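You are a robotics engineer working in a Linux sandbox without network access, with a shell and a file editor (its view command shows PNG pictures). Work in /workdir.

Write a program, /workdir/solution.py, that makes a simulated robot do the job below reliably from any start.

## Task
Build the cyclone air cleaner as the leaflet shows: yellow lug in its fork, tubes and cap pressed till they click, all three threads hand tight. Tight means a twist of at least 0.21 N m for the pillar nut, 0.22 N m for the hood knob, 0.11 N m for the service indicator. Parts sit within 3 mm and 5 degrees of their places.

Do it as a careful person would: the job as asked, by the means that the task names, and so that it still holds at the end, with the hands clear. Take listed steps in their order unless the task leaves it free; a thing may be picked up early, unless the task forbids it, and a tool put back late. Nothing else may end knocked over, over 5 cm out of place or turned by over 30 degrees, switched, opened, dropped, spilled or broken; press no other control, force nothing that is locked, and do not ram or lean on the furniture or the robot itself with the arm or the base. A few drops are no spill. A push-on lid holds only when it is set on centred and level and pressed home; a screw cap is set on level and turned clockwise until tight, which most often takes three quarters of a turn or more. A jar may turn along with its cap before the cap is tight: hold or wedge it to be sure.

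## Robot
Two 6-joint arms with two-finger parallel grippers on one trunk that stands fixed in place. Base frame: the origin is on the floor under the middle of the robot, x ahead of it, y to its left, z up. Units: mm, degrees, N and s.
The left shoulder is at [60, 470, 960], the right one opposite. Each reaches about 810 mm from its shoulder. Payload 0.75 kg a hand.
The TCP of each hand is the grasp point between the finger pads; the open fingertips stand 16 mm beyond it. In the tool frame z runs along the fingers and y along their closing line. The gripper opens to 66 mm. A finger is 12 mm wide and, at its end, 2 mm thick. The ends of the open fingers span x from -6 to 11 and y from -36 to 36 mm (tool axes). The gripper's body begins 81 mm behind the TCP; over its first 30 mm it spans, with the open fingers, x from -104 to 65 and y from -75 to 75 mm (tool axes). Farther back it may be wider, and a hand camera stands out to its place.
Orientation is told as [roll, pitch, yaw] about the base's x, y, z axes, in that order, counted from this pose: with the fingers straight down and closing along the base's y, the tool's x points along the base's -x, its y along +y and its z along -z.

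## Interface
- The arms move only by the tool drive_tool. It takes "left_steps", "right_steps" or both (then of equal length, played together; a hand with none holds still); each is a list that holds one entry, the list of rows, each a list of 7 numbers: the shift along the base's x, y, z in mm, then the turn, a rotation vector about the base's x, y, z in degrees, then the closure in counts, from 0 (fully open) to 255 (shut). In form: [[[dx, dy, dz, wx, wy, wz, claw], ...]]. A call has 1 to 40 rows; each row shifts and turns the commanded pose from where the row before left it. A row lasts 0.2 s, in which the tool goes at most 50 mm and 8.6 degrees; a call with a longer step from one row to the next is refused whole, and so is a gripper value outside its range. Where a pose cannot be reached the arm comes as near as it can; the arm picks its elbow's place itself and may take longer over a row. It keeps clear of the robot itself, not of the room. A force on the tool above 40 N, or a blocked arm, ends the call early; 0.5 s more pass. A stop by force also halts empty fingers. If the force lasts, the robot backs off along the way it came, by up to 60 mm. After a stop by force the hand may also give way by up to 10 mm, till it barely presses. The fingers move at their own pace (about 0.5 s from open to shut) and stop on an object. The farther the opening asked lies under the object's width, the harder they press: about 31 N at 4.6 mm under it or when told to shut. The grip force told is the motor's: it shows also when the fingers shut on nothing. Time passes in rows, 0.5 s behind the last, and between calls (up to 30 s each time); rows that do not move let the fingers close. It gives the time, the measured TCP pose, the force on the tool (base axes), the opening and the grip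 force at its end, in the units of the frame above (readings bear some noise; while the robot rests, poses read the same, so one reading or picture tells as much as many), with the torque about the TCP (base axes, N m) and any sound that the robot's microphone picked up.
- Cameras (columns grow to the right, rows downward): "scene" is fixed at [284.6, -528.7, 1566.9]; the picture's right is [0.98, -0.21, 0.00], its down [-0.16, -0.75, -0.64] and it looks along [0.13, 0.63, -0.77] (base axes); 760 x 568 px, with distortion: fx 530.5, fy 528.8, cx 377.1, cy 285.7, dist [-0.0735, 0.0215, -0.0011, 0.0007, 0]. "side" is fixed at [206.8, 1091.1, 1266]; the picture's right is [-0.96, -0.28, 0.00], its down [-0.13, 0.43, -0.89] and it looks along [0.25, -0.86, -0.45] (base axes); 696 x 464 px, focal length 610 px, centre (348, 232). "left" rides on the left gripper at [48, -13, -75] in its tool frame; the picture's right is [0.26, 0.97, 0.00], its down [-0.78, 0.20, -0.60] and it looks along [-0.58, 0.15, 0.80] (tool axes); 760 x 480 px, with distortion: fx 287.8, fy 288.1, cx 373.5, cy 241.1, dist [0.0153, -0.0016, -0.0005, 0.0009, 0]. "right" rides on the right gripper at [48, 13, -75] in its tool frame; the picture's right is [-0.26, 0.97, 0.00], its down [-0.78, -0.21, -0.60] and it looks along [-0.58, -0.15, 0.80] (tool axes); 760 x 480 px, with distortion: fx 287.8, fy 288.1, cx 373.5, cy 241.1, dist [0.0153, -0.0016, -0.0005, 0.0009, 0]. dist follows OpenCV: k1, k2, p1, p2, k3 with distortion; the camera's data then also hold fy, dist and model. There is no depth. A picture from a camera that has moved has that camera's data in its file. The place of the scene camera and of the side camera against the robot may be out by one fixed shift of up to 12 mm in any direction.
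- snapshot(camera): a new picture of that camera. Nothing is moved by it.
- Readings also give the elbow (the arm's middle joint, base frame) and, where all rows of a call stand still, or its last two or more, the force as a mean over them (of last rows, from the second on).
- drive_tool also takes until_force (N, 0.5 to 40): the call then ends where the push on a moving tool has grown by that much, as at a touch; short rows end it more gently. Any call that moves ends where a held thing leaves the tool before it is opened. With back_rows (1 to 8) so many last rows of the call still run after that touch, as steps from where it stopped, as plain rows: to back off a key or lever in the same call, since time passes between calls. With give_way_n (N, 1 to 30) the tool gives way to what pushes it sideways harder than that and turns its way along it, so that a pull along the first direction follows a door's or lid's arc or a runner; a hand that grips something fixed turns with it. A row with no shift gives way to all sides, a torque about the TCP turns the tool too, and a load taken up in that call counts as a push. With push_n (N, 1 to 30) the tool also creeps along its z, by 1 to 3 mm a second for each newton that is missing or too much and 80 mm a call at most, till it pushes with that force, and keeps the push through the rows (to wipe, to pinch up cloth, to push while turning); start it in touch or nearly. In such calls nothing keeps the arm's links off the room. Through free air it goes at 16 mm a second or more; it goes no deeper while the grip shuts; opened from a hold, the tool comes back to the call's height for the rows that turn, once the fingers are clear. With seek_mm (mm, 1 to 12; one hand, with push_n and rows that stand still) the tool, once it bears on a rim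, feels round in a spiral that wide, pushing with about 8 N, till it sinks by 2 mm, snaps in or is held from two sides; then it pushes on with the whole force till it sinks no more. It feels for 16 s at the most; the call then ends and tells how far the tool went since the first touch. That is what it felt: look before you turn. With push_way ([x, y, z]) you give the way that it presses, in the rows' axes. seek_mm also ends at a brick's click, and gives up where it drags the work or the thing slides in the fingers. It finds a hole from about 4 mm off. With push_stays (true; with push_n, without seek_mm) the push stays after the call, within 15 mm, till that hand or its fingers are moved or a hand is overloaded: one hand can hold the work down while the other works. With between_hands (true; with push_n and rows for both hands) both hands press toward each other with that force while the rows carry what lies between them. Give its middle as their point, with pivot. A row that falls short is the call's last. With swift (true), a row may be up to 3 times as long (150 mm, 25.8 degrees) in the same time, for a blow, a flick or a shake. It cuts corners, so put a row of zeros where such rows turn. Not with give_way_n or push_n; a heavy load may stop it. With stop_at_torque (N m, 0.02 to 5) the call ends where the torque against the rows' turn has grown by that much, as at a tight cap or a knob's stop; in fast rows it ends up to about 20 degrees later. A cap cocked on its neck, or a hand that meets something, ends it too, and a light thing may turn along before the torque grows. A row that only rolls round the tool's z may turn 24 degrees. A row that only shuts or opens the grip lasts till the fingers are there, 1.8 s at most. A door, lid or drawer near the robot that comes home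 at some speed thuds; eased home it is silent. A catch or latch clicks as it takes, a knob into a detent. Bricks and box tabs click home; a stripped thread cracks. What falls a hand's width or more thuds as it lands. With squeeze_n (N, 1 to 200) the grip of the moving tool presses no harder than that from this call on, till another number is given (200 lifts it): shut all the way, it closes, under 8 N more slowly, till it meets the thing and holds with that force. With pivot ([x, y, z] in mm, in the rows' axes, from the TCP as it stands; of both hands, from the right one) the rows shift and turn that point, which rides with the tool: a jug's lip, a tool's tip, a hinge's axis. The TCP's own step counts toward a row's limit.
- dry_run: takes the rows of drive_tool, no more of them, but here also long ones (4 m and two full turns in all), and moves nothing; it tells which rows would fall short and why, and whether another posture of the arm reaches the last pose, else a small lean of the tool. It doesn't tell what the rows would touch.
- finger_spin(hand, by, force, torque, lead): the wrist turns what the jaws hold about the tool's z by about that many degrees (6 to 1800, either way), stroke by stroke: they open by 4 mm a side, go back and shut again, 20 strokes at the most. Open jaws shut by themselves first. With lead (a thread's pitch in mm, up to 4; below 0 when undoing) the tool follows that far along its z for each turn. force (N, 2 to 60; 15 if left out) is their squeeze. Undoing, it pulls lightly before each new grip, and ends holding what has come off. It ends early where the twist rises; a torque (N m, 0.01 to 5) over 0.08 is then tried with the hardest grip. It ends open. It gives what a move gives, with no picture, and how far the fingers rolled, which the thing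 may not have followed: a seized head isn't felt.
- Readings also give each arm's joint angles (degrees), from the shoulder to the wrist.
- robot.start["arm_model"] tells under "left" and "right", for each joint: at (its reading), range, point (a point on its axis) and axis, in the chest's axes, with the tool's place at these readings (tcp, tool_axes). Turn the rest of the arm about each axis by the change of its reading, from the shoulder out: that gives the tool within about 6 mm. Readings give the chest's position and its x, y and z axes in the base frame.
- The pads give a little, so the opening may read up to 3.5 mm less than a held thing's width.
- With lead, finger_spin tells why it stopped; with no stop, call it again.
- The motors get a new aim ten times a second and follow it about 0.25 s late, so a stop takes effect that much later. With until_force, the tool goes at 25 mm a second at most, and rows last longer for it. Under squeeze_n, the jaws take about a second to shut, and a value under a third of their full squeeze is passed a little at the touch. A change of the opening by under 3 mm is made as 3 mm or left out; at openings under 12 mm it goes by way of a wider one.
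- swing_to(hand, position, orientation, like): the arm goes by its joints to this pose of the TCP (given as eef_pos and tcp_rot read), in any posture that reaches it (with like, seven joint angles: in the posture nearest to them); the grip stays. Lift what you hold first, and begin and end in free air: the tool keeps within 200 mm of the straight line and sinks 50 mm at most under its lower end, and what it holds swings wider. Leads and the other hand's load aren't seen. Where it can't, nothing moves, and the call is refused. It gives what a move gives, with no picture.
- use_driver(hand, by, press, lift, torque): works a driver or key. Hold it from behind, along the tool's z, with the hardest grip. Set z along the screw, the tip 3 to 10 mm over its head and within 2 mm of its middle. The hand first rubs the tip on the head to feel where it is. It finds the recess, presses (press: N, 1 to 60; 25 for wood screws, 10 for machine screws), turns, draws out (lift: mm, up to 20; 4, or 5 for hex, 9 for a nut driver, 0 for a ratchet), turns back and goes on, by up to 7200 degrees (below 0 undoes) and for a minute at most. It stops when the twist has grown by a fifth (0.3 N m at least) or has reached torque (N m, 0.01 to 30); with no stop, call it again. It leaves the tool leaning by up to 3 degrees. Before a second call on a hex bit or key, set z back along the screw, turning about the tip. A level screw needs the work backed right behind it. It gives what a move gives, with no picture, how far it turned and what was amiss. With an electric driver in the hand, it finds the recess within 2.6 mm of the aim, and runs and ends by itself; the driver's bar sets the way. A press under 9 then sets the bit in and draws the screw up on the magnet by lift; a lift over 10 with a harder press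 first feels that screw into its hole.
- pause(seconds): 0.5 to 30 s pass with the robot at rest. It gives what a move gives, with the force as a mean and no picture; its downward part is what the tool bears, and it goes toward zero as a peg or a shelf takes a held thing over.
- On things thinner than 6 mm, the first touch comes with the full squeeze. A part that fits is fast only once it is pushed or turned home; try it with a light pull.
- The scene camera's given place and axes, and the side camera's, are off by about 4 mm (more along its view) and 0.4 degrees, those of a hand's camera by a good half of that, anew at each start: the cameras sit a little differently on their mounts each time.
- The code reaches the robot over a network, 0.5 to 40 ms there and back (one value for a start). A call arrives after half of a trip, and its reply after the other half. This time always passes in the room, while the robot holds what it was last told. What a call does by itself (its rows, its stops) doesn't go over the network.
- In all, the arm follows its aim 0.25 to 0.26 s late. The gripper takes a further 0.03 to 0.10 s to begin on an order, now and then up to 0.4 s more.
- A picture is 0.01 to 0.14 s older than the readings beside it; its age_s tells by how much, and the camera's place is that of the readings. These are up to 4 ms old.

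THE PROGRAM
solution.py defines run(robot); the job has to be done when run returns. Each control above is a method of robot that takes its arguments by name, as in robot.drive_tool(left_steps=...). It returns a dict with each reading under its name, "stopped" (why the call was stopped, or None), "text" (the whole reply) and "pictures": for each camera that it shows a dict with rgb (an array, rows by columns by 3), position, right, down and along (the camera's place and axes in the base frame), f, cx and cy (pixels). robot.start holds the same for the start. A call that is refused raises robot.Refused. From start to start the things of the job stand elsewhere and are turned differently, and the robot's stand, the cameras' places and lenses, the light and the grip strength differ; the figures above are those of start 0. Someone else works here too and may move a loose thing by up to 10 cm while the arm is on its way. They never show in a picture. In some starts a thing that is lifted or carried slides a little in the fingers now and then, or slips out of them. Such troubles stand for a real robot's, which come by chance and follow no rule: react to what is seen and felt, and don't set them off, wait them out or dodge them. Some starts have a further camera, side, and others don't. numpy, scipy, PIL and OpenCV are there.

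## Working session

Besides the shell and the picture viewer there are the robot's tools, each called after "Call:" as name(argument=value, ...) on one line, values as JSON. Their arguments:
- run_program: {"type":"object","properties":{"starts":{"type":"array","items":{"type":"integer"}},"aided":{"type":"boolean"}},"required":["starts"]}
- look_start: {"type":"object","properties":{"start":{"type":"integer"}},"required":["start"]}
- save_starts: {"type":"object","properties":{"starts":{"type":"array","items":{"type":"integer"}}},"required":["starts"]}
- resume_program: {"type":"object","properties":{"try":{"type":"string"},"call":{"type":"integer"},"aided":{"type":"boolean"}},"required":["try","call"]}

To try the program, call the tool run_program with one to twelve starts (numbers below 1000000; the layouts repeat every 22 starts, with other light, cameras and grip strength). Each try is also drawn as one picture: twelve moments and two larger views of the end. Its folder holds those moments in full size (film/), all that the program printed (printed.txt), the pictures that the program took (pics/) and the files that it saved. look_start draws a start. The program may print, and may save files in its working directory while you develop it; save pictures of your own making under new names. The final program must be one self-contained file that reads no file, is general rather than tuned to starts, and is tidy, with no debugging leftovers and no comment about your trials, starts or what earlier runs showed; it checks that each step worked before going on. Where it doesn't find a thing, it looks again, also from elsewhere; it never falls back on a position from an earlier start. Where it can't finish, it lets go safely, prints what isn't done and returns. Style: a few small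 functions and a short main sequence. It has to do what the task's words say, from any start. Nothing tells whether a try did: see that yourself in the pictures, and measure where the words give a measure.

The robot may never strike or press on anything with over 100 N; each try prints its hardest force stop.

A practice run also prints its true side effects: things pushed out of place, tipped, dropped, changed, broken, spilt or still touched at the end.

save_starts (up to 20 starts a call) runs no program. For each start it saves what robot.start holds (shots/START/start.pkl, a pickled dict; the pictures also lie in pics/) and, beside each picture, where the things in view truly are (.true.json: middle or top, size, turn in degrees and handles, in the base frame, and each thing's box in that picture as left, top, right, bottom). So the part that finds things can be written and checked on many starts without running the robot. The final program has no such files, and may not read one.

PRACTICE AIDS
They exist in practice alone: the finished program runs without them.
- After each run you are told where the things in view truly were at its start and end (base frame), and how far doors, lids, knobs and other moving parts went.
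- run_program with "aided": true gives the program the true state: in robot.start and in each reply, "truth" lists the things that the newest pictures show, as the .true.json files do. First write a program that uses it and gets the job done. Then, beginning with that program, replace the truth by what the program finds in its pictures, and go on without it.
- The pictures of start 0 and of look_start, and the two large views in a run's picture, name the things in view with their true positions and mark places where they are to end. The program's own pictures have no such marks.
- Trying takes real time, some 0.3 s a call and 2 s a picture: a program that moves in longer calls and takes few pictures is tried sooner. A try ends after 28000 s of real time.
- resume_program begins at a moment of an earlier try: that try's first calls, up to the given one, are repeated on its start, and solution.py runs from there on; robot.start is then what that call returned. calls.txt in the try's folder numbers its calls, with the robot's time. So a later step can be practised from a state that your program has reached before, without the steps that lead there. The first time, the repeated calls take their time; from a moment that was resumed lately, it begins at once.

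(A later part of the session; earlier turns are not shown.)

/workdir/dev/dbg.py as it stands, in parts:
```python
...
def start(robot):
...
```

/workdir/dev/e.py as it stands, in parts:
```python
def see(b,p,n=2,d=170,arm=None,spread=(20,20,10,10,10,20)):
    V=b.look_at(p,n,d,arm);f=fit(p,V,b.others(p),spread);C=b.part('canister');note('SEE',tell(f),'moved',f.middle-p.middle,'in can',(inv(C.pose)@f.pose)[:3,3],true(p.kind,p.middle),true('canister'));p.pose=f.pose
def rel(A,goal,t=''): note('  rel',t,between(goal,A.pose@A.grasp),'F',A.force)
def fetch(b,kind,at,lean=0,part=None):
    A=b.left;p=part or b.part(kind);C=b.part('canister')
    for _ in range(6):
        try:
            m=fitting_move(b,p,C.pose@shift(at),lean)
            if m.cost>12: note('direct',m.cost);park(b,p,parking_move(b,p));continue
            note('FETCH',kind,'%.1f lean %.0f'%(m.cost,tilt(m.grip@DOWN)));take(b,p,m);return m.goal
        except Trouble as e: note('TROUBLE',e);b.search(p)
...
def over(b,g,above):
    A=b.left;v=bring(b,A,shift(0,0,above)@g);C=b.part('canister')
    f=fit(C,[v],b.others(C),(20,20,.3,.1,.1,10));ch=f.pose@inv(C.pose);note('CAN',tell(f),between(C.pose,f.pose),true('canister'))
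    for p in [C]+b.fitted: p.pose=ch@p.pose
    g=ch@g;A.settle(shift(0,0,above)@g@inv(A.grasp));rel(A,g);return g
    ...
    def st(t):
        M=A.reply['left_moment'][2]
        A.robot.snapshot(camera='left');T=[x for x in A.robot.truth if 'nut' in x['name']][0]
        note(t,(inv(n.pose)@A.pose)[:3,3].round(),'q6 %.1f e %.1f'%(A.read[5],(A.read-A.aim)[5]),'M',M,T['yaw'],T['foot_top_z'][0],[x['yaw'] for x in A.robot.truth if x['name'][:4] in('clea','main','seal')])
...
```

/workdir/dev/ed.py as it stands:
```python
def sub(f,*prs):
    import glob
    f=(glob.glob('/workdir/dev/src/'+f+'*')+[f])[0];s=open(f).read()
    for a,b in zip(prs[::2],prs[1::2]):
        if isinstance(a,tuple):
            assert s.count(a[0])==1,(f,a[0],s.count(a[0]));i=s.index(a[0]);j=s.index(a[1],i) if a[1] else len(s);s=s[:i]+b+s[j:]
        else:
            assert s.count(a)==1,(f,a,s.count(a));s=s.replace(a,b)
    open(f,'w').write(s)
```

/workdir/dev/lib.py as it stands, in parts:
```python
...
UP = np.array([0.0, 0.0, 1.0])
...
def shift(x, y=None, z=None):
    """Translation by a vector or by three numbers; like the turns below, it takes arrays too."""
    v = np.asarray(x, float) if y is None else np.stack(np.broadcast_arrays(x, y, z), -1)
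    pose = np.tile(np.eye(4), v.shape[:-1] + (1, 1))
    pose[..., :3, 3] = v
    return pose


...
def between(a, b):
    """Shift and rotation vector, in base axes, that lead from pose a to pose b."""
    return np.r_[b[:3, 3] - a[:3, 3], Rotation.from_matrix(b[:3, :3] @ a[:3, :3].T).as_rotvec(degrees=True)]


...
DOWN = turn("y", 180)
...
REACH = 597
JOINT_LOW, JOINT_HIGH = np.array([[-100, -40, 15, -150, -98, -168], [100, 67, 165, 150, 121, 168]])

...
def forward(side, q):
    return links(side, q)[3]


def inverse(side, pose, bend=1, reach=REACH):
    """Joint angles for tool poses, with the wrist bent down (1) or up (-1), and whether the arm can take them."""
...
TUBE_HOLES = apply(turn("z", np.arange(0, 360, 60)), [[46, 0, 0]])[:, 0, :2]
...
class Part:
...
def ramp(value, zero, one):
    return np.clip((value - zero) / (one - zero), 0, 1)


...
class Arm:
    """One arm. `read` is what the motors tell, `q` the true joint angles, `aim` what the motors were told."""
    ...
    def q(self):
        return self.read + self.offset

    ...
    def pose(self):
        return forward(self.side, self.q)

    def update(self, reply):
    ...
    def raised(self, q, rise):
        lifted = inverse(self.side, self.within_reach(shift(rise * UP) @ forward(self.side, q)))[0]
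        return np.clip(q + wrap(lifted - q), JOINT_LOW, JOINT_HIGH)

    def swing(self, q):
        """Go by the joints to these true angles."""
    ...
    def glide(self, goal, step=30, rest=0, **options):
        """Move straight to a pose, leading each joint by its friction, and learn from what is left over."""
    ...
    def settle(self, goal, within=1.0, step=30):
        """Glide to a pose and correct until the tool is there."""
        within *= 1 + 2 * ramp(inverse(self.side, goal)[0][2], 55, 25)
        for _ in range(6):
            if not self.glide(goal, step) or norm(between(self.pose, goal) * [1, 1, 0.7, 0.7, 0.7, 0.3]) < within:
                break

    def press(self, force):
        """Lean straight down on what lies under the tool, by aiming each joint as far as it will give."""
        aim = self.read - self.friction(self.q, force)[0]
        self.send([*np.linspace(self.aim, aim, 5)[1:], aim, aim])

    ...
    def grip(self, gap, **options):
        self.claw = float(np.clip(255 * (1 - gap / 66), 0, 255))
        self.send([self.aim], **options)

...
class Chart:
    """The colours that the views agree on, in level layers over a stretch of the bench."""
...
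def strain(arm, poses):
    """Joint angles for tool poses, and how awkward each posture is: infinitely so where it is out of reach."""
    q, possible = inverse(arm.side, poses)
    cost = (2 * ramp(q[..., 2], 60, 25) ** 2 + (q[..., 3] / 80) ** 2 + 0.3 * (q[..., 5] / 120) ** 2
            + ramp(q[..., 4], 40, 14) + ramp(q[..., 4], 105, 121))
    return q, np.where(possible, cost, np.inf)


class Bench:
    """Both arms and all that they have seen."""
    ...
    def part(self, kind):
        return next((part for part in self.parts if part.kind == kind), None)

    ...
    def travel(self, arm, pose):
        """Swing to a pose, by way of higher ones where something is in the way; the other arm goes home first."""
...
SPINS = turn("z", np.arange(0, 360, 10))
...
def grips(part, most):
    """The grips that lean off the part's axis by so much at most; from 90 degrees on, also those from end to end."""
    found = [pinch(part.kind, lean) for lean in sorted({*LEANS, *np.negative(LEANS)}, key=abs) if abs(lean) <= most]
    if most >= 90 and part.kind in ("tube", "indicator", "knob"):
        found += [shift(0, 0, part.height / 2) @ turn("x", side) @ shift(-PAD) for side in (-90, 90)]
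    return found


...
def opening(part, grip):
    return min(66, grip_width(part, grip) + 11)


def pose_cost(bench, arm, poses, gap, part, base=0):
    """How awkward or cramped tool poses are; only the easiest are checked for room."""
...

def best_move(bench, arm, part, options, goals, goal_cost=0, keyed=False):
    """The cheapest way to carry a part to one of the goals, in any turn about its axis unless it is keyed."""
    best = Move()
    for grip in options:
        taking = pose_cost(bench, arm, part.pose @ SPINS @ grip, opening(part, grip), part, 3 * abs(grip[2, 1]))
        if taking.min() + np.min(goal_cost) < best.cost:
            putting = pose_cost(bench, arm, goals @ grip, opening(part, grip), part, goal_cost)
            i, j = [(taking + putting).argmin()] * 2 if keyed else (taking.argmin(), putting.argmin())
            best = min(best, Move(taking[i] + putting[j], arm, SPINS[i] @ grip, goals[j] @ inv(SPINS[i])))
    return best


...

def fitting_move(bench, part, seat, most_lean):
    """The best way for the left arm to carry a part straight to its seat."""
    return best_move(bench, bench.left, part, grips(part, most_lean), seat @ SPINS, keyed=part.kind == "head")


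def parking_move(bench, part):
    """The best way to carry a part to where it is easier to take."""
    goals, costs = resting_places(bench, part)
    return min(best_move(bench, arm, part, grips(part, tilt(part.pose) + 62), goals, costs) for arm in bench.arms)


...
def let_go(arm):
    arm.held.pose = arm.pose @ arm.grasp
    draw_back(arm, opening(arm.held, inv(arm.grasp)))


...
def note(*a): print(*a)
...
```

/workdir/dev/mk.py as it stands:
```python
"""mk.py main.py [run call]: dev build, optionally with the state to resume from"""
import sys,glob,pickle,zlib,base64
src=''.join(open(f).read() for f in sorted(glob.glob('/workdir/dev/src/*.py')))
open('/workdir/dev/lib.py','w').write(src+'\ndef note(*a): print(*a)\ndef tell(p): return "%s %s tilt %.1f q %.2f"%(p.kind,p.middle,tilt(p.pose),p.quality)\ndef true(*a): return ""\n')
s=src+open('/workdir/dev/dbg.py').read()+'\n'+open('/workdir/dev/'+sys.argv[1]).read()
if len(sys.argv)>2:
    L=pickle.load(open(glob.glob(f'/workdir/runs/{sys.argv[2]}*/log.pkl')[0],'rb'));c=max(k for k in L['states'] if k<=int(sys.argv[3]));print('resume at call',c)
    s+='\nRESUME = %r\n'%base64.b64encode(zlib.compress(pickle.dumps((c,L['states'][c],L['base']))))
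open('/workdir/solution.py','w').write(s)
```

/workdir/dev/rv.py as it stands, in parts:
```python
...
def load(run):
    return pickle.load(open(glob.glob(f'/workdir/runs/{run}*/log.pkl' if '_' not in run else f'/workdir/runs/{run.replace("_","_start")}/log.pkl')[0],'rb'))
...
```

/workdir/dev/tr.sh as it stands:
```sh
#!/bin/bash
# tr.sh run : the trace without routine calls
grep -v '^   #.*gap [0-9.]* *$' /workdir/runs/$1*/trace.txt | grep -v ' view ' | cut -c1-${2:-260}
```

```bash
cd /workdir/dev; ./tr.sh 022 320 | grep -v squeeze | sed 's/  */ /g'
```

```text
hard [-1. 2. 31.] q6 149.9 e -0.0 M 0.04 -166.0 836.0 [58.0, 47.0, 69.0]
fine [-0. 2. 30.] q6 141.4 e 1.5 M 0.19 -166.0 836.0 [58.0, 47.0, 69.0]
fine [ 0. 2. 30.] q6 131.8 e 1.9 M 0.26 -166.0 836.0 [58.0, 47.0, 69.0]
fine [ 1. 2. 30.] q6 121.5 e 1.6 M 0.26 -166.0 836.0 [58.0, 47.0, 69.0]
fine [ 1. 2. 30.] q6 111.1 e 1.2 M 0.19 -166.0 836.0 [58.0, 47.0, 69.0]
fine [ 1. 2. 30.] q6 101.9 e 2.0 M 0.31 -167.0 837.0 [58.0, 47.0, 69.0]
fine [ 1. 2. 30.] q6 90.7 e 0.8 M 0.09 -167.0 836.0 [58.0, 47.0, 69.0]
fine [ 1. 2. 29.] q6 82.4 e 2.5 M 0.42 -167.0 836.0 [58.0, 46.0, 69.0]
fine [ 2. 2. 29.] q6 70.9 e 1.0 M 0.13 -167.0 836.0 [58.0, 46.0, 69.0]
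fine [ 1. 1. 29.] q6 61.8 e 1.9 M 0.31 -167.0 837.0 [58.0, 46.0, 69.0]
fine [ 0. 0. 29.] q6 50.9 e 1.0 M 0.11 -167.0 837.0 [58.0, 46.0, 69.0]
fine [-0. -0. 28.] q6 41.7 e 1.8 M 0.26 -167.0 836.0 [58.0, 46.0, 69.0]
fine [-1. -0. 28.] q6 34.2 e 4.3 M 0.64 -167.0 836.0 [58.0, 46.0, 69.0]
hard [ 1. -1. 27.] q6 150.3 e 0.4 M -0.01 -167.0 837.0 [58.0, 46.0, 69.0]
fine [ 2. -0. 27.] q6 51.7 e 1.8 M 0.27 -168.0 837.0 [56.0, 45.0, 68.0]
fine [ 3. -0. 27.] q6 -47.8 e 2.3 M 0.25 -168.0 836.0 [56.0, 45.0, 68.0]
fine [ 4. 1. 27.] q6 -146.8 e 3.3 M 0.45 -168.0 837.0 [56.0, 45.0, 68.0]
hard [ 2. 0. 28.] q6 149.6 e -0.1 M -0.02 -168.0 836.0 [56.0, 45.0, 68.0]
fine [ 1. -0. 27.] q6 51.5 e 1.8 M 0.27 -168.0 837.0 [56.0, 45.0, 67.0]
fine [ 1. 0. 27.] q6 -48.5 e 1.8 M 0.27 -168.0 836.0 [56.0, 45.0, 67.0]
fine [ 2. 1. 27.] q6 -147.1 e 3.1 M 0.42 -169.0 836.0 [55.0, 44.0, 67.0]
 #800 970s drive l 1 [0. 0. 0.] p [538.7 312.5 865.3] F [-2. 1. 1.] Mz 0.0 gap 41.2 {'left hand out of reach, approached as far as the arm can': "row 1 (row 1: the arm can't take that pose from this posture; short by 0.0 mm and 3.0 degrees)"}
```

```bash
cd /workdir/dev
python - <<'EOF'
from ed import sub
sub('40','''            if self.reply["stopped"]:
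                self.aim = self.read
                return False
        self.aim = aims[-1]
''','''            if self.reply["stopped"] or "out of reach" in self.reply["text"] or "push_n" in options:
                self.swing(self.q)
                return False
        self.aim = aims[-1]
''','"""Drive through a list of joint aims, a row for each."""','"""Drive through a list of joint aims. Where the robot changed the aim by itself, it is set anew."""',
'''        self.reply = reply
''','''        self.reply, self.heard = reply, self.heard + str(reply.get("heard") or "")
''','''        self.held, self.grasp = None, None
''','''        self.held, self.grasp, self.heard = None, None, ""
''')
EOF
cat >> e3.py <<'EOF'
def lower(A,g,above,step=7,end=-3):
    for z in np.linspace(above,end,int((above-end)/step)+2)[1:]:
        A.glide(shift(0,0,z)@g@inv(A.grasp),4);rel(A,g,round(z))
        if between(g,A.pose@A.grasp)[2]-z>5: note('JAM');break
def snap(b,p,gap,off=0):
    A=b.left;top=p.pose[:3,3]+UP*p.height
    G=shift(top)@SPINS@DOWN@shift(-3.6+off,0,-16);g=G[pose_cost(b,A,G,gap,p).argmin()]
    b.travel(A,shift(0,0,30)@g);A.grip(gap);A.settle(shift(0,0,6)@g);A.glide(shift(0,0,-3)@g,3);note('touch',between(g,A.pose),A.force);A.heard=''
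    for F in (10,15,20,25,30):
        A.press(F);note('press',F,between(g,A.pose),A.force,A.heard)
        if A.heard: break
    A.swing(A.q);A.glide(shift(0,0,30)@g);A.grip(66)
EOF
cat > m1.py <<'EOF'
def main(b):
    A=b.left;C=b.part('canister');n=b.part('nut');n.pose=C.pose@shift(0,0,96.5);b.fitted.append(n)
    g=over(b,fetch(b,'head',(0,0,78),30),131);lower(A,g,131,9,-10);let_go(A);H=b.part('head');see(b,H,d=220);b.fitted.append(H)
    z=(inv(C.pose)@H.pose)[2,3]
    for at,t in list(zip(TUBE_HOLES,[p for p in b.parts if p.kind=='tube']))[:3]:
        g=over(b,fetch(b,'tube',(*at,z+36),90,t),17);lower(A,g,17,4);let_go(A);see(b,t,1);b.fitted.append(t)
        snap(b,t,21);see(b,t,2)
    b.travel(A,forward(A.side,A.home))
EOF
cat e3.py m1.py > e.py;  python mk.py e.py 022 999
```

```text
resume at call 803
```

Call:
resume_program(try="022_start0", call=803, aided=true)

```text
start 0: the program ran to its end; ended at 988 s after 17 calls; force stops 0; side effects: cy head is still touched; picture: runs/023_start0/film.png
truly, at the start (base frame, mm): cleaner canister middle [602.0, 262.0, 794.0], turned 57.0 degrees; safety element middle [514.0, 507.0, 769.0], turned -169.0 degrees; main element middle [487.0, 630.0, 782.0], turned 91.0 degrees; sealing washer middle [394.0, -118.0, 765.0], turned -81.0 degrees; cyclone head middle [647.0, 532.0, 786.0], turned -97.0 degrees; rain hood middle [607.0, -1.0, 758.0], turned -87.0 degrees; pillar nut middle [621.0, -179.0, 751.0], turned -130.0 degrees; hood knob middle [505.0, -251.0, 751.0], turned 6.0 degrees; service indicator middle [330.0, -194.0, 754.0], turned 91.0 degrees; transit cap middle [397.0, -257.0, 747.0], turned 86.0 degrees; swirl tube middle [346.0, 214.0, 752.0], turned -68.0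 degrees; swirl tube middle [409.0, 343.0, 752.0], turned -57.0 degrees; swirl tube middle [366.0, 115.0, 752.0], turned 45.0 degrees; swirl tube middle [346.0, 328.0, 752.0], turned -101.0 degrees; swirl tube middle [422.0, 236.0, 753.0], turned 178.0 degrees; swirl tube middle [394.0, 286.0, 753.0], turned 44.0 degrees
truly, at the end (base frame, mm): cleaner canister middle [540.0, 310.0, 794.0], turned 55.0 degrees; main element middle [537.0, 310.0, 790.0], turned 44.0 degrees; sealing washer middle [537.0, 311.0, 834.0], turned 67.0 degrees; cyclone head middle [642.0, 534.0, 874.0], turned -96.0 degrees; rain hood middle [607.0, -1.0, 758.0], turned -87.0 degrees; pillar nut middle [537.0, 311.0, 890.0], turned -169.0 degrees; hood knob middle [505.0, -251.0, 751.0], turned 6.0 degrees; service indicator middle [330.0, -194.0, 754.0], turned 91.0 degrees; transit cap middle [600.0, 402.0, 798.0], turned -32.0 degrees; swirl tube middle [346.0, 214.0, 752.0], turned -68.0 degrees; swirl tube middle [409.0, 343.0, 752.0], turned -57.0 degrees; swirl tube middle [366.0, 115.0, 752.0], turned 45.0 degrees; swirl tube middle [346.0, 328.0, 752.0], turned -101.0 degrees; swirl tube middle [402.0, 235.0, 752.0], turned -170.0 degrees; swirl tube middle [394.0, 286.0, 753.0], turned 44.0 degrees; carton middle [940.0, 670.0, 790.0], turned -84.0 degrees
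     ~~~~~~~~~~~~~~~~~~~^^^^^^^^^^^^^^^^^^^^^^^^^^^^^^^^^^^^^^^^^^^^^^^^^^^^^^^^^^^^^^^^^^^^^^^^^^^^
                                    like=np.insert(aim, 2, 0).tolist()))
                                    ^^^^^^^^^^^^^^^^^^^^^^^^^^^^^^^^^^^
  File "solution.py", line 1187, in call
    try: r = getattr(s.r, name)(**k)
             ~~~~~~~~~~~~~~~~~~^^^^^
           ~~~~~~~~~~~~^^
Refused: it found no way there; nothing moved
```

```bash
cd /workdir/dev; cat > tr.sh <<'EOF'
#!/bin/bash
# tr.sh run : the trace without routine calls
grep -v '^   #.*gap [0-9.]* *$' /workdir/runs/${1/_/_start}${3-*}/trace.txt | grep -v ' view \|squeeze_n.: [0-9]*} $' | sed 's/  */ /g; s/\[ /[/g; s/\.0\b//g; s/TRUE canister.*//' | cut -c1-${2:-260}
EOF
./tr.sh 023
```

```text
FETCH head 0.6 lean 10
hover head [651.3 534.9 783.6] tilt 0.4 yaw -96.3 q 0.51 moved [0.4 0.3 -0.2] TRUE head [647, 532, 786] yaw -97 tilt 0
gap 25.4 grasp off [0.4 0.4 -2. -0.1 0. -0.1]
#820 swing_to REFUSED it found no way there; nothing moved
Traceback (most recent call last):
 File "solution.py", line 1241, in run
 try: main(b)
 ~~~~^^^
 File "solution.py", line 1279, in main
 g=over(b,fetch(b,'head',(0,0,78),30),131);lower(A,g,131,9,-10);let_go(A);H=b.part('head');see(b,H,d=220);b.fitted.append(H)
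 File "solution.py", line 1259, in over
 A=b.left;v=bring(b,A,shift(0,0,above)@g);C=b.part('canister')
 ~~~~~^^^^^^^^^^^^^^^^^^^^^^^^
 File "solution.py", line 1154, in bring
 bench.travel(arm, forward(arm.side, arm.raised(inverse(arm.side, pose @ inv(arm.grasp))[0], 25)))
 ~~~~~~~~~~~~^^^^^^^^^^^^^^^^^^^^^^^^^^^^^^^^^^^^^^^^^^^^^^^^^^^^^^^^^^^^^^^^^^^^^^^^^^^^^^^^^^^^^
 File "solution.py", line 929, in travel
 arm.swing(q)
 ~~~~~~~~~^^^
 File "solution.py", line 522, in swing
 self.update(self.robot.swing_to(hand=self.name, position=pose[:3, 3].tolist(), orientation=angles.tolist(),
 ~~~~~~~~~~~~~~~~~~~^^^^^^^^^^^^^^^^^^^^^^^^^^^^^^^^^^^^^^^^^^^^^^^^^^^^^^^^^^^^^^^^^^^^^^^^^^^^
 File "solution.py", line 1187, in call
 try: r = getattr(s.r, name)(**k)
 ~~~~~~~~~~~~~~~~~~^^^^^
Refused: it found no way there; nothing moved
```

```bash
cd /workdir/dev; grep '#81[4-9]' ../runs/023*/trace.txt; cat > off.py <<'EOF'
"""offline robot: swings are perfect"""
from rv import *
class OA(lib.Arm):
    def __init__(s): pass
    def swing(s,q): print('swing',s.name,q,lib.forward(s.side,q)[:3,3]);s.read=q-s.offset
def bench(run,call):
    L=load(run);b=lib.Bench.__new__(lib.Bench);b.arms=b.left,b.right=OA(),OA();st=pickle.loads(L['states'][max(k for k in L['states'] if k<=call)])
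    b.parts=[Part(p['kind'],p['pose'],p['quality']) for p in st['parts']];b.fitted=[b.parts[i] for i in st['fitted']];b.level=st['level']
    for a,d in zip(b.arms,st['arms']): a.__dict__.update(d);a.held=None if d['held'] is None else b.parts[d['held']]
    b.chart=lib.Chart.__new__(lib.Chart);b.chart.__dict__.update(L['base']['chart']);b.skyline=L['base']['skyline'];return b
EOF
cat > /tmp/a.py <<'EOF'
import sys;sys.path.insert(0,'/workdir/dev')
from off import *
print(list(load('023')['states']))
for c in (817,818,819):
    b=bench('023',c);A=b.left;print(A.q,A.offset);g=b.part('canister').pose@shift(0,0,209)
    b.travel(A,lib.forward(-1,A.raised(lib.inverse(-1,g@inv(A.grasp))[0],25)))
EOF
python /tmp/a.py
```

```text
   #814 983s drive l 1 [0.9 0.2 6.8] p [645.5 527.  821. ] F [ 1.  0. -2.] Mz 0.0 gap 36.9  
   #815 984s drive l 1 [  1.1   3.9 -19.6] p [649.9 528.3 821.8] F [-5. -1.  0.] Mz 0.02 gap 36.9  
   #816 985s drive l 1 [-1.5 -0.2 13.6] p [649.2 528.2 820.5] F [ 6.  0. -2.] Mz -0.03 gap 36.9  
   #817 986s drive l 1 [0. 0. 0.] p [648.  528.6 820.2] F [ 8.  0. -0.] Mz -0.01 gap 25.4 {'squeeze_n': 200} 
   #818 987s drive l 4 [-1.7 -0.1 57.7] p [646.2 530.1 871.3] F [ 0.  0. -4.] Mz 0.0 gap 25.4  
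   #819 988s swing l p [644.7 530.2 908.2] F [ 1.  0. -3.] Mz 0.01 gap 25.4  
[803, 804, 818, 819]
[  -2.72   42.83   37.58   -6.38   91.15 -139.76] [-0.05  0.31 -0.13 -0.69  0.12  0.31]
swing left [  18.61   29.02   58.98   -1.17   91.05 -142.21] [ 535.86  314.05 1004.16]
[  -3.9    50.17   47.54   -6.77   75.81 -138.59] [-0.05  0.31 -0.13 -0.69  0.12  0.31]
swing left [  -3.9    49.14   39.91   -6.59   84.41 -139.61] [645.63 532.85 918.99]
swing left [ 15.19  27.02  30.84   7.63 121.    38.93] [ 484.99  331.06 1161.28]
swing left [ 15.19  40.03  30.84   6.55 117.39  37.01] [ 530.38  321.34 1053.12]
[  -3.88   49.85   41.01   -6.76   83.54 -139.24] [-0.05  0.31 -0.13 -0.69  0.12  0.31]
swing left [ 15.19  27.02  30.84   7.63 121.    38.93] [ 484.99  331.06 1161.28]
swing left [ 15.19  40.03  30.84   6.55 117.39  37.01] [ 530.38  321.34 1053.12]
```

```bash
cd /workdir/dev; python - <<'EOF'
import pickle
s=pickle.load(open('/workdir/shots/0/start.pkl','rb'));print([j['range'] for j in s['arm_model']['left']['joints']] if 'joints' in s['arm_model']['left'] else s['arm_model']['left'])
from ed import sub
sub('10','[100, 67, 165, 150, 121, 168]','[100, 67, 165, 150, 116, 164]','-98, -168]','-98, -164]')
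sub('60','ramp(q[..., 4], 105, 121)','ramp(q[..., 4], 100, 116)')
sub('70_plan',('def fitting_move','def parking_move'),'''def fitting_move(bench, part, seat, most_lean, above):
    """The best way for the left arm to carry a part over its seat and down onto it."""
    return best_move(bench, bench.left, part, grips(part, most_lean), seat @ SPINS, above=above, keyed=part.kind == "head")


''','goal_cost=0, keyed=False','goal_cost=0, above=10, keyed=False',
'''            putting = pose_cost(bench, arm, goals @ grip, opening(part, grip), part, goal_cost)
''','''            arriving = strain(arm, shift(above * UP) @ goals @ grip)[1] / 2
            putting = pose_cost(bench, arm, goals @ grip, opening(part, grip), part, goal_cost + arriving)
''')
sub('e3.py','lean=0,part=None)','lean=0,part=None,above=20)','shift(at),lean)','shift(at),lean,above)')
sub('m1.py','(0,0,78),30)','(0,0,78),30,above=131)')
EOF
cat e3.py m1.py > e.py;  python mk.py e.py 022 999
```

```text
{'at': [39.11, 1.61, 0.0, 82.13, 0.14, 97.14, 38.95], 'range': [[-175.0, 175.0], [-104.0, 70.0], [0.0, 0.0], [2.0, 178.0], [-175.0, 175.0], [-105.0, 126.0], [-175.0, 175.0]], 'point': [[60.0, 470.0, -48.0], [60.0, 470.0, 0.0], [60.0, 470.0, 0.0], [112.7, 427.1, 298.2], [267.0, 301.7, 320.0], [344.1, 239.0, 330.9], [342.7, 239.9, 226.2]], 'axis': [[0.0, 0.0, -1.0], [0.6308, 0.776, 0.0], [0.0, 0.0, 0.0], [0.6308, 0.776, 0.0], [-0.7713, 0.627, -0.1091], [0.631, 0.7758, -0.0024], [0.0134, -0.0078, 0.9999]], 'slides': [False, False, False, False, False, False, False], 'tcp': [341.5, 240.6, 131.2], 'tool_axes': [[-0.9999, 0.0022, 0.0126], [0.0023, 1.0, 0.0078], [-0.0126, 0.0078, -0.9999]]}
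resume at call 803
```

Call:
resume_program(try="022_start0", call=803, aided=true)

```text
start 0: the program ran to its end; ended at 987 s after 12 calls; force stops 0; side effects: cy head is still touched; picture: runs/024_start0/film.png
truly, at the start (base frame, mm): cleaner canister middle [602.0, 262.0, 794.0], turned 57.0 degrees; safety element middle [514.0, 507.0, 769.0], turned -169.0 degrees; main element middle [487.0, 630.0, 782.0], turned 91.0 degrees; sealing washer middle [394.0, -118.0, 765.0], turned -81.0 degrees; cyclone head middle [647.0, 532.0, 786.0], turned -97.0 degrees; rain hood middle [607.0, -1.0, 758.0], turned -87.0 degrees; pillar nut middle [621.0, -179.0, 751.0], turned -130.0 degrees; hood knob middle [505.0, -251.0, 751.0], turned 6.0 degrees; service indicator middle [330.0, -194.0, 754.0], turned 91.0 degrees; transit cap middle [397.0, -257.0, 747.0], turned 86.0 degrees; swirl tube middle [346.0, 214.0, 752.0], turned -68.0 degrees; swirl tube middle [409.0, 343.0, 752.0], turned -57.0 degrees; swirl tube middle [366.0, 115.0, 752.0], turned 45.0 degrees; swirl tube middle [346.0, 328.0, 752.0], turned -101.0 degrees; swirl tube middle [422.0, 236.0, 753.0], turned 178.0 degrees; swirl tube middle [394.0, 286.0, 753.0], turned 44.0 degrees
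truly, at the end (base frame, mm): cleaner canister middle [540.0, 310.0, 794.0], turned 55.0 degrees; main element middle [537.0, 310.0, 790.0], turned 44.0 degrees; sealing washer middle [537.0, 311.0, 834.0], turned 67.0 degrees; cyclone head middle [642.0, 529.0, 880.0], turned -96.0 degrees; rain hood middle [607.0, -1.0, 758.0], turned -87.0 degrees; pillar nut middle [537.0, 311.0, 890.0], turned -169.0 degrees; hood knob middle [505.0, -251.0, 751.0], turned 6.0 degrees; service indicator middle [330.0, -194.0, 754.0], turned 91.0 degrees; transit cap middle [600.0, 402.0, 798.0], turned -32.0 degrees; swirl tube middle [346.0, 214.0, 752.0], turned -68.0 degrees; swirl tube middle [409.0, 343.0, 752.0], turned -57.0 degrees; swirl tube middle [366.0, 115.0, 752.0], turned 45.0 degrees; swirl tube middle [346.0, 328.0, 752.0], turned -101.0 degrees; swirl tube middle [402.0, 235.0, 752.0], turned -170.0 degrees; swirl tube middle [394.0, 286.0, 753.0], turned 44.0 degrees; carton middle [940.0, 670.0, 790.0], turned -84.0 degrees
     ~~~~~~~~~~~~~~~~~~~^^^^^^^^^^^^^^^^^^^^^^^^^^^^^^^^^^^^^^^^^^^^^^^^^^^^^^^^^^^^^^^^^^^^^^^^^^^^
                                    like=np.insert(aim, 2, 0).tolist()))
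                                    ^^^^^^^^^^^^^^^^^^^^^^^^^^^^^^^^^^^
  File "solution.py", line 1188, in call
    try: r = getattr(s.r, name)(**k)
             ~~~~~~~~~~~~~~~~~~^^^^^
           ~~~~~~~~~~~~^^
Refused: it found no way there; nothing moved
```

```bash
cd /workdir/dev; ./tr.sh 024
```

```text
FETCH head 1.5 lean 10
hover head [650.6 534.6 784.3] tilt 0.3 yaw -96.3 q 0.43 moved [-0.3 -0. 0.4] TRUE head [647, 532, 786] yaw -97 tilt 0
gap 25.4 grasp off [0.2 -0.3 -1.8 -0.1 -0.2 -0.1]
#815 swing_to REFUSED it found no way there; nothing moved
Traceback (most recent call last):
 File "solution.py", line 1242, in run
 try: main(b)
 ~~~~^^^
 File "solution.py", line 1280, in main
 g=over(b,fetch(b,'head',(0,0,78),30,above=131),131);lower(A,g,131,9,-10);let_go(A);H=b.part('head');see(b,H,d=220);b.fitted.append(H)
 File "solution.py", line 1260, in over
 A=b.left;v=bring(b,A,shift(0,0,above)@g);C=b.part('canister')
 ~~~~~^^^^^^^^^^^^^^^^^^^^^^^^
 File "solution.py", line 1155, in bring
 bench.travel(arm, forward(arm.side, arm.raised(inverse(arm.side, pose @ inv(arm.grasp))[0], 25)))
 ~~~~~~~~~~~~^^^^^^^^^^^^^^^^^^^^^^^^^^^^^^^^^^^^^^^^^^^^^^^^^^^^^^^^^^^^^^^^^^^^^^^^^^^^^^^^^^^^^
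 File "solution.py", line 929, in travel
 arm.swing(q)
 ~~~~~~~~~^^^
 File "solution.py", line 522, in swing
 self.update(self.robot.swing_to(hand=self.name, position=pose[:3, 3].tolist(), orientation=angles.tolist(),
 ~~~~~~~~~~~~~~~~~~~^^^^^^^^^^^^^^^^^^^^^^^^^^^^^^^^^^^^^^^^^^^^^^^^^^^^^^^^^^^^^^^^^^^^^^^^^^^^
 File "solution.py", line 1188, in call
 try: r = getattr(s.r, name)(**k)
 ~~~~~~~~~~~~~~~~~~^^^^^
Refused: it found no way there; nothing moved
```

```bash
cd /workdir/dev; grep '#81[2-9]' ../runs/024*/trace.txt | cut -c1-110; sed -i "s/023/024/g; s/(817,818,819)/(813,)/" /tmp/a.py; python /tmp/a.py
```

```text
   #812 985s drive l 1 [0. 0. 0.] p [648.4 536.6 821.7] F [ 7.  1. -0.] Mz 0.01 gap 25.4 {'squeeze_n': 200} 
   #813 986s drive l 4 [-3.2 -0.6 57.1] p [645.2 534.7 870.8] F [ 0.  0. -2.] Mz 0.02 gap 25.4  
   #814 987s swing l p [644.6 534.1 915.5] F [-2. -0. -3.] Mz 0.01 gap 25.4  
#815 swing_to REFUSED it found no way there; nothing moved
[803, 813, 814]
[ -9.74  53.74  40.99   9.43  82.12 112.97] [-0.05  0.31 -0.13 -0.69  0.12  0.31]
swing left [ -9.74  53.76  31.39   9.34  91.57 114.53] [644.31 537.43 917.86]
swing left [ 21.75  26.98  30.84 -10.69 116.   -65.14] [ 502.34  329.42 1164.08]
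swing left [ 21.75  39.99  30.84  -9.34 114.3  -62.51] [ 538.26  311.04 1053.36]
```

```bash
cd /workdir/dev; cat > e4.py <<'EOF'
def run(robot):
    A,B=Arm(robot,'left'),Arm(robot,'right');B.swing(B.home)
    def go(q):
        try: A.swing(np.array(q,float));return '%.0f'%abs(A.read-q).max()
        except robot.Refused as e: return 'X'
    for q2,q3 in ((27,31),(10,70)):
        for q5 in (100,106,111,116,121):
            note(q2,q3,q5,[go([0,q2,q3,0,q5,q6]) for q6 in(-160,-120,-90,-60,-30,0,30,60,90,120,160)])
    note([go([0,45,q3,0,70,0]) for q3 in(30,26,22,18,14)])
    note([go([-20,20,70,q4,q5,0]) for q4 in(60,100,140) for q5 in (20,60,90)])
EOF
python mk.py e4.py
```

```text
(no output)
```

Call:
run_program(starts=[0], aided=true)

```text
start 0: the program ran to its end; ended at 183 s after 125 calls; force stops 0; side effects: none; picture: runs/025_start0/film.png
truly, at the start (base frame, mm): cleaner canister middle [602.0, 262.0, 794.0], turned 57.0 degrees; safety element middle [514.0, 507.0, 769.0], turned -169.0 degrees; main element middle [487.0, 630.0, 782.0], turned 91.0 degrees; sealing washer middle [394.0, -118.0, 765.0], turned -81.0 degrees; cyclone head middle [647.0, 532.0, 786.0], turned -97.0 degrees; rain hood middle [607.0, -1.0, 758.0], turned -87.0 degrees; pillar nut middle [621.0, -179.0, 751.0], turned -130.0 degrees; hood knob middle [505.0, -251.0, 751.0], turned 6.0 degrees; service indicator middle [330.0, -194.0, 754.0], turned 91.0 degrees; transit cap middle [397.0, -257.0, 747.0], turned 86.0 degrees; swirl tube middle [346.0, 214.0, 752.0], turned -68.0 degrees; swirl tube middle [409.0, 343.0, 752.0], turned -57.0 degrees; swirl tube middle [366.0, 115.0, 752.0], turned 45.0 degrees; swirl tube middle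 [346.0, 328.0, 752.0], turned -101.0 degrees; swirl tube middle [422.0, 236.0, 753.0], turned 178.0 degrees; swirl tube middle [394.0, 286.0, 753.0], turned 44.0 degrees
truly, at the end (base frame, mm): cleaner canister middle [602.0, 262.0, 794.0], turned 57.0 degrees; safety element middle [514.0, 507.0, 769.0], turned -169.0 degrees; main element middle [487.0, 630.0, 782.0], turned 91.0 degrees; sealing washer middle [394.0, -118.0, 765.0], turned -81.0 degrees; cyclone head middle [647.0, 532.0, 786.0], turned -97.0 degrees; rain hood middle [607.0, -1.0, 758.0], turned -87.0 degrees; pillar nut middle [621.0, -179.0, 751.0], turned -130.0 degrees; hood knob middle [505.0, -251.0, 751.0], turned 6.0 degrees; service indicator middle [330.0, -194.0, 754.0], turned 91.0 degrees; transit cap middle [397.0, -257.0, 747.0], turned 86.0 degrees; swirl tube middle [346.0, 214.0, 752.0], turned -68.0 degrees; swirl tube middle [409.0, 343.0, 752.0], turned -57.0 degrees; swirl tube middle [366.0, 115.0, 752.0], turned 45.0 degrees; swirl tube middle [346.0, 328.0, 752.0], turned -101.0 degrees; swirl tube middle [422.0, 236.0, 753.0], turned 178.0 degrees; swirl tube middle [394.0, 286.0, 753.0], turned 44.0 degrees
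```

```bash
cd /workdir/dev; cat ../runs/025*/trace.txt
```

```text
27 31 100 ['1', '0', '1', '0', '0', '0', '0', '0', '0', '1', '0']
27 31 106 ['0', '0', '0', '0', '0', '0', '0', '1', '0', '0', '0']
27 31 111 ['0', '1', '0', '0', '1', '1', '1', '0', '0', '0', '0']
27 31 116 ['0', '0', '1', '1', '0', '0', '0', '0', '0', '0', '0']
27 31 121 ['0', '0', '0', '0', '0', '1', '0', '0', '0', '0', '0']
10 70 100 ['1', '1', '1', '1', '1', '1', '0', '0', '0', '0', '0']
10 70 106 ['0', '0', '0', '0', '0', '0', '0', '0', '0', '0', '0']
10 70 111 ['0', '0', '0', '0', '0', '0', '0', '0', '0', '0', '0']
10 70 116 ['0', '0', '0', '0', '0', '0', '0', '0', '1', '0', '0']
10 70 121 ['0', '0', '0', '1', '0', '0', '0', '0', '0', '0', '0']
['1', '1', '0', '0', '1']
['1', '1', '1', '1', '1', '1', '1', '0', '0']
```

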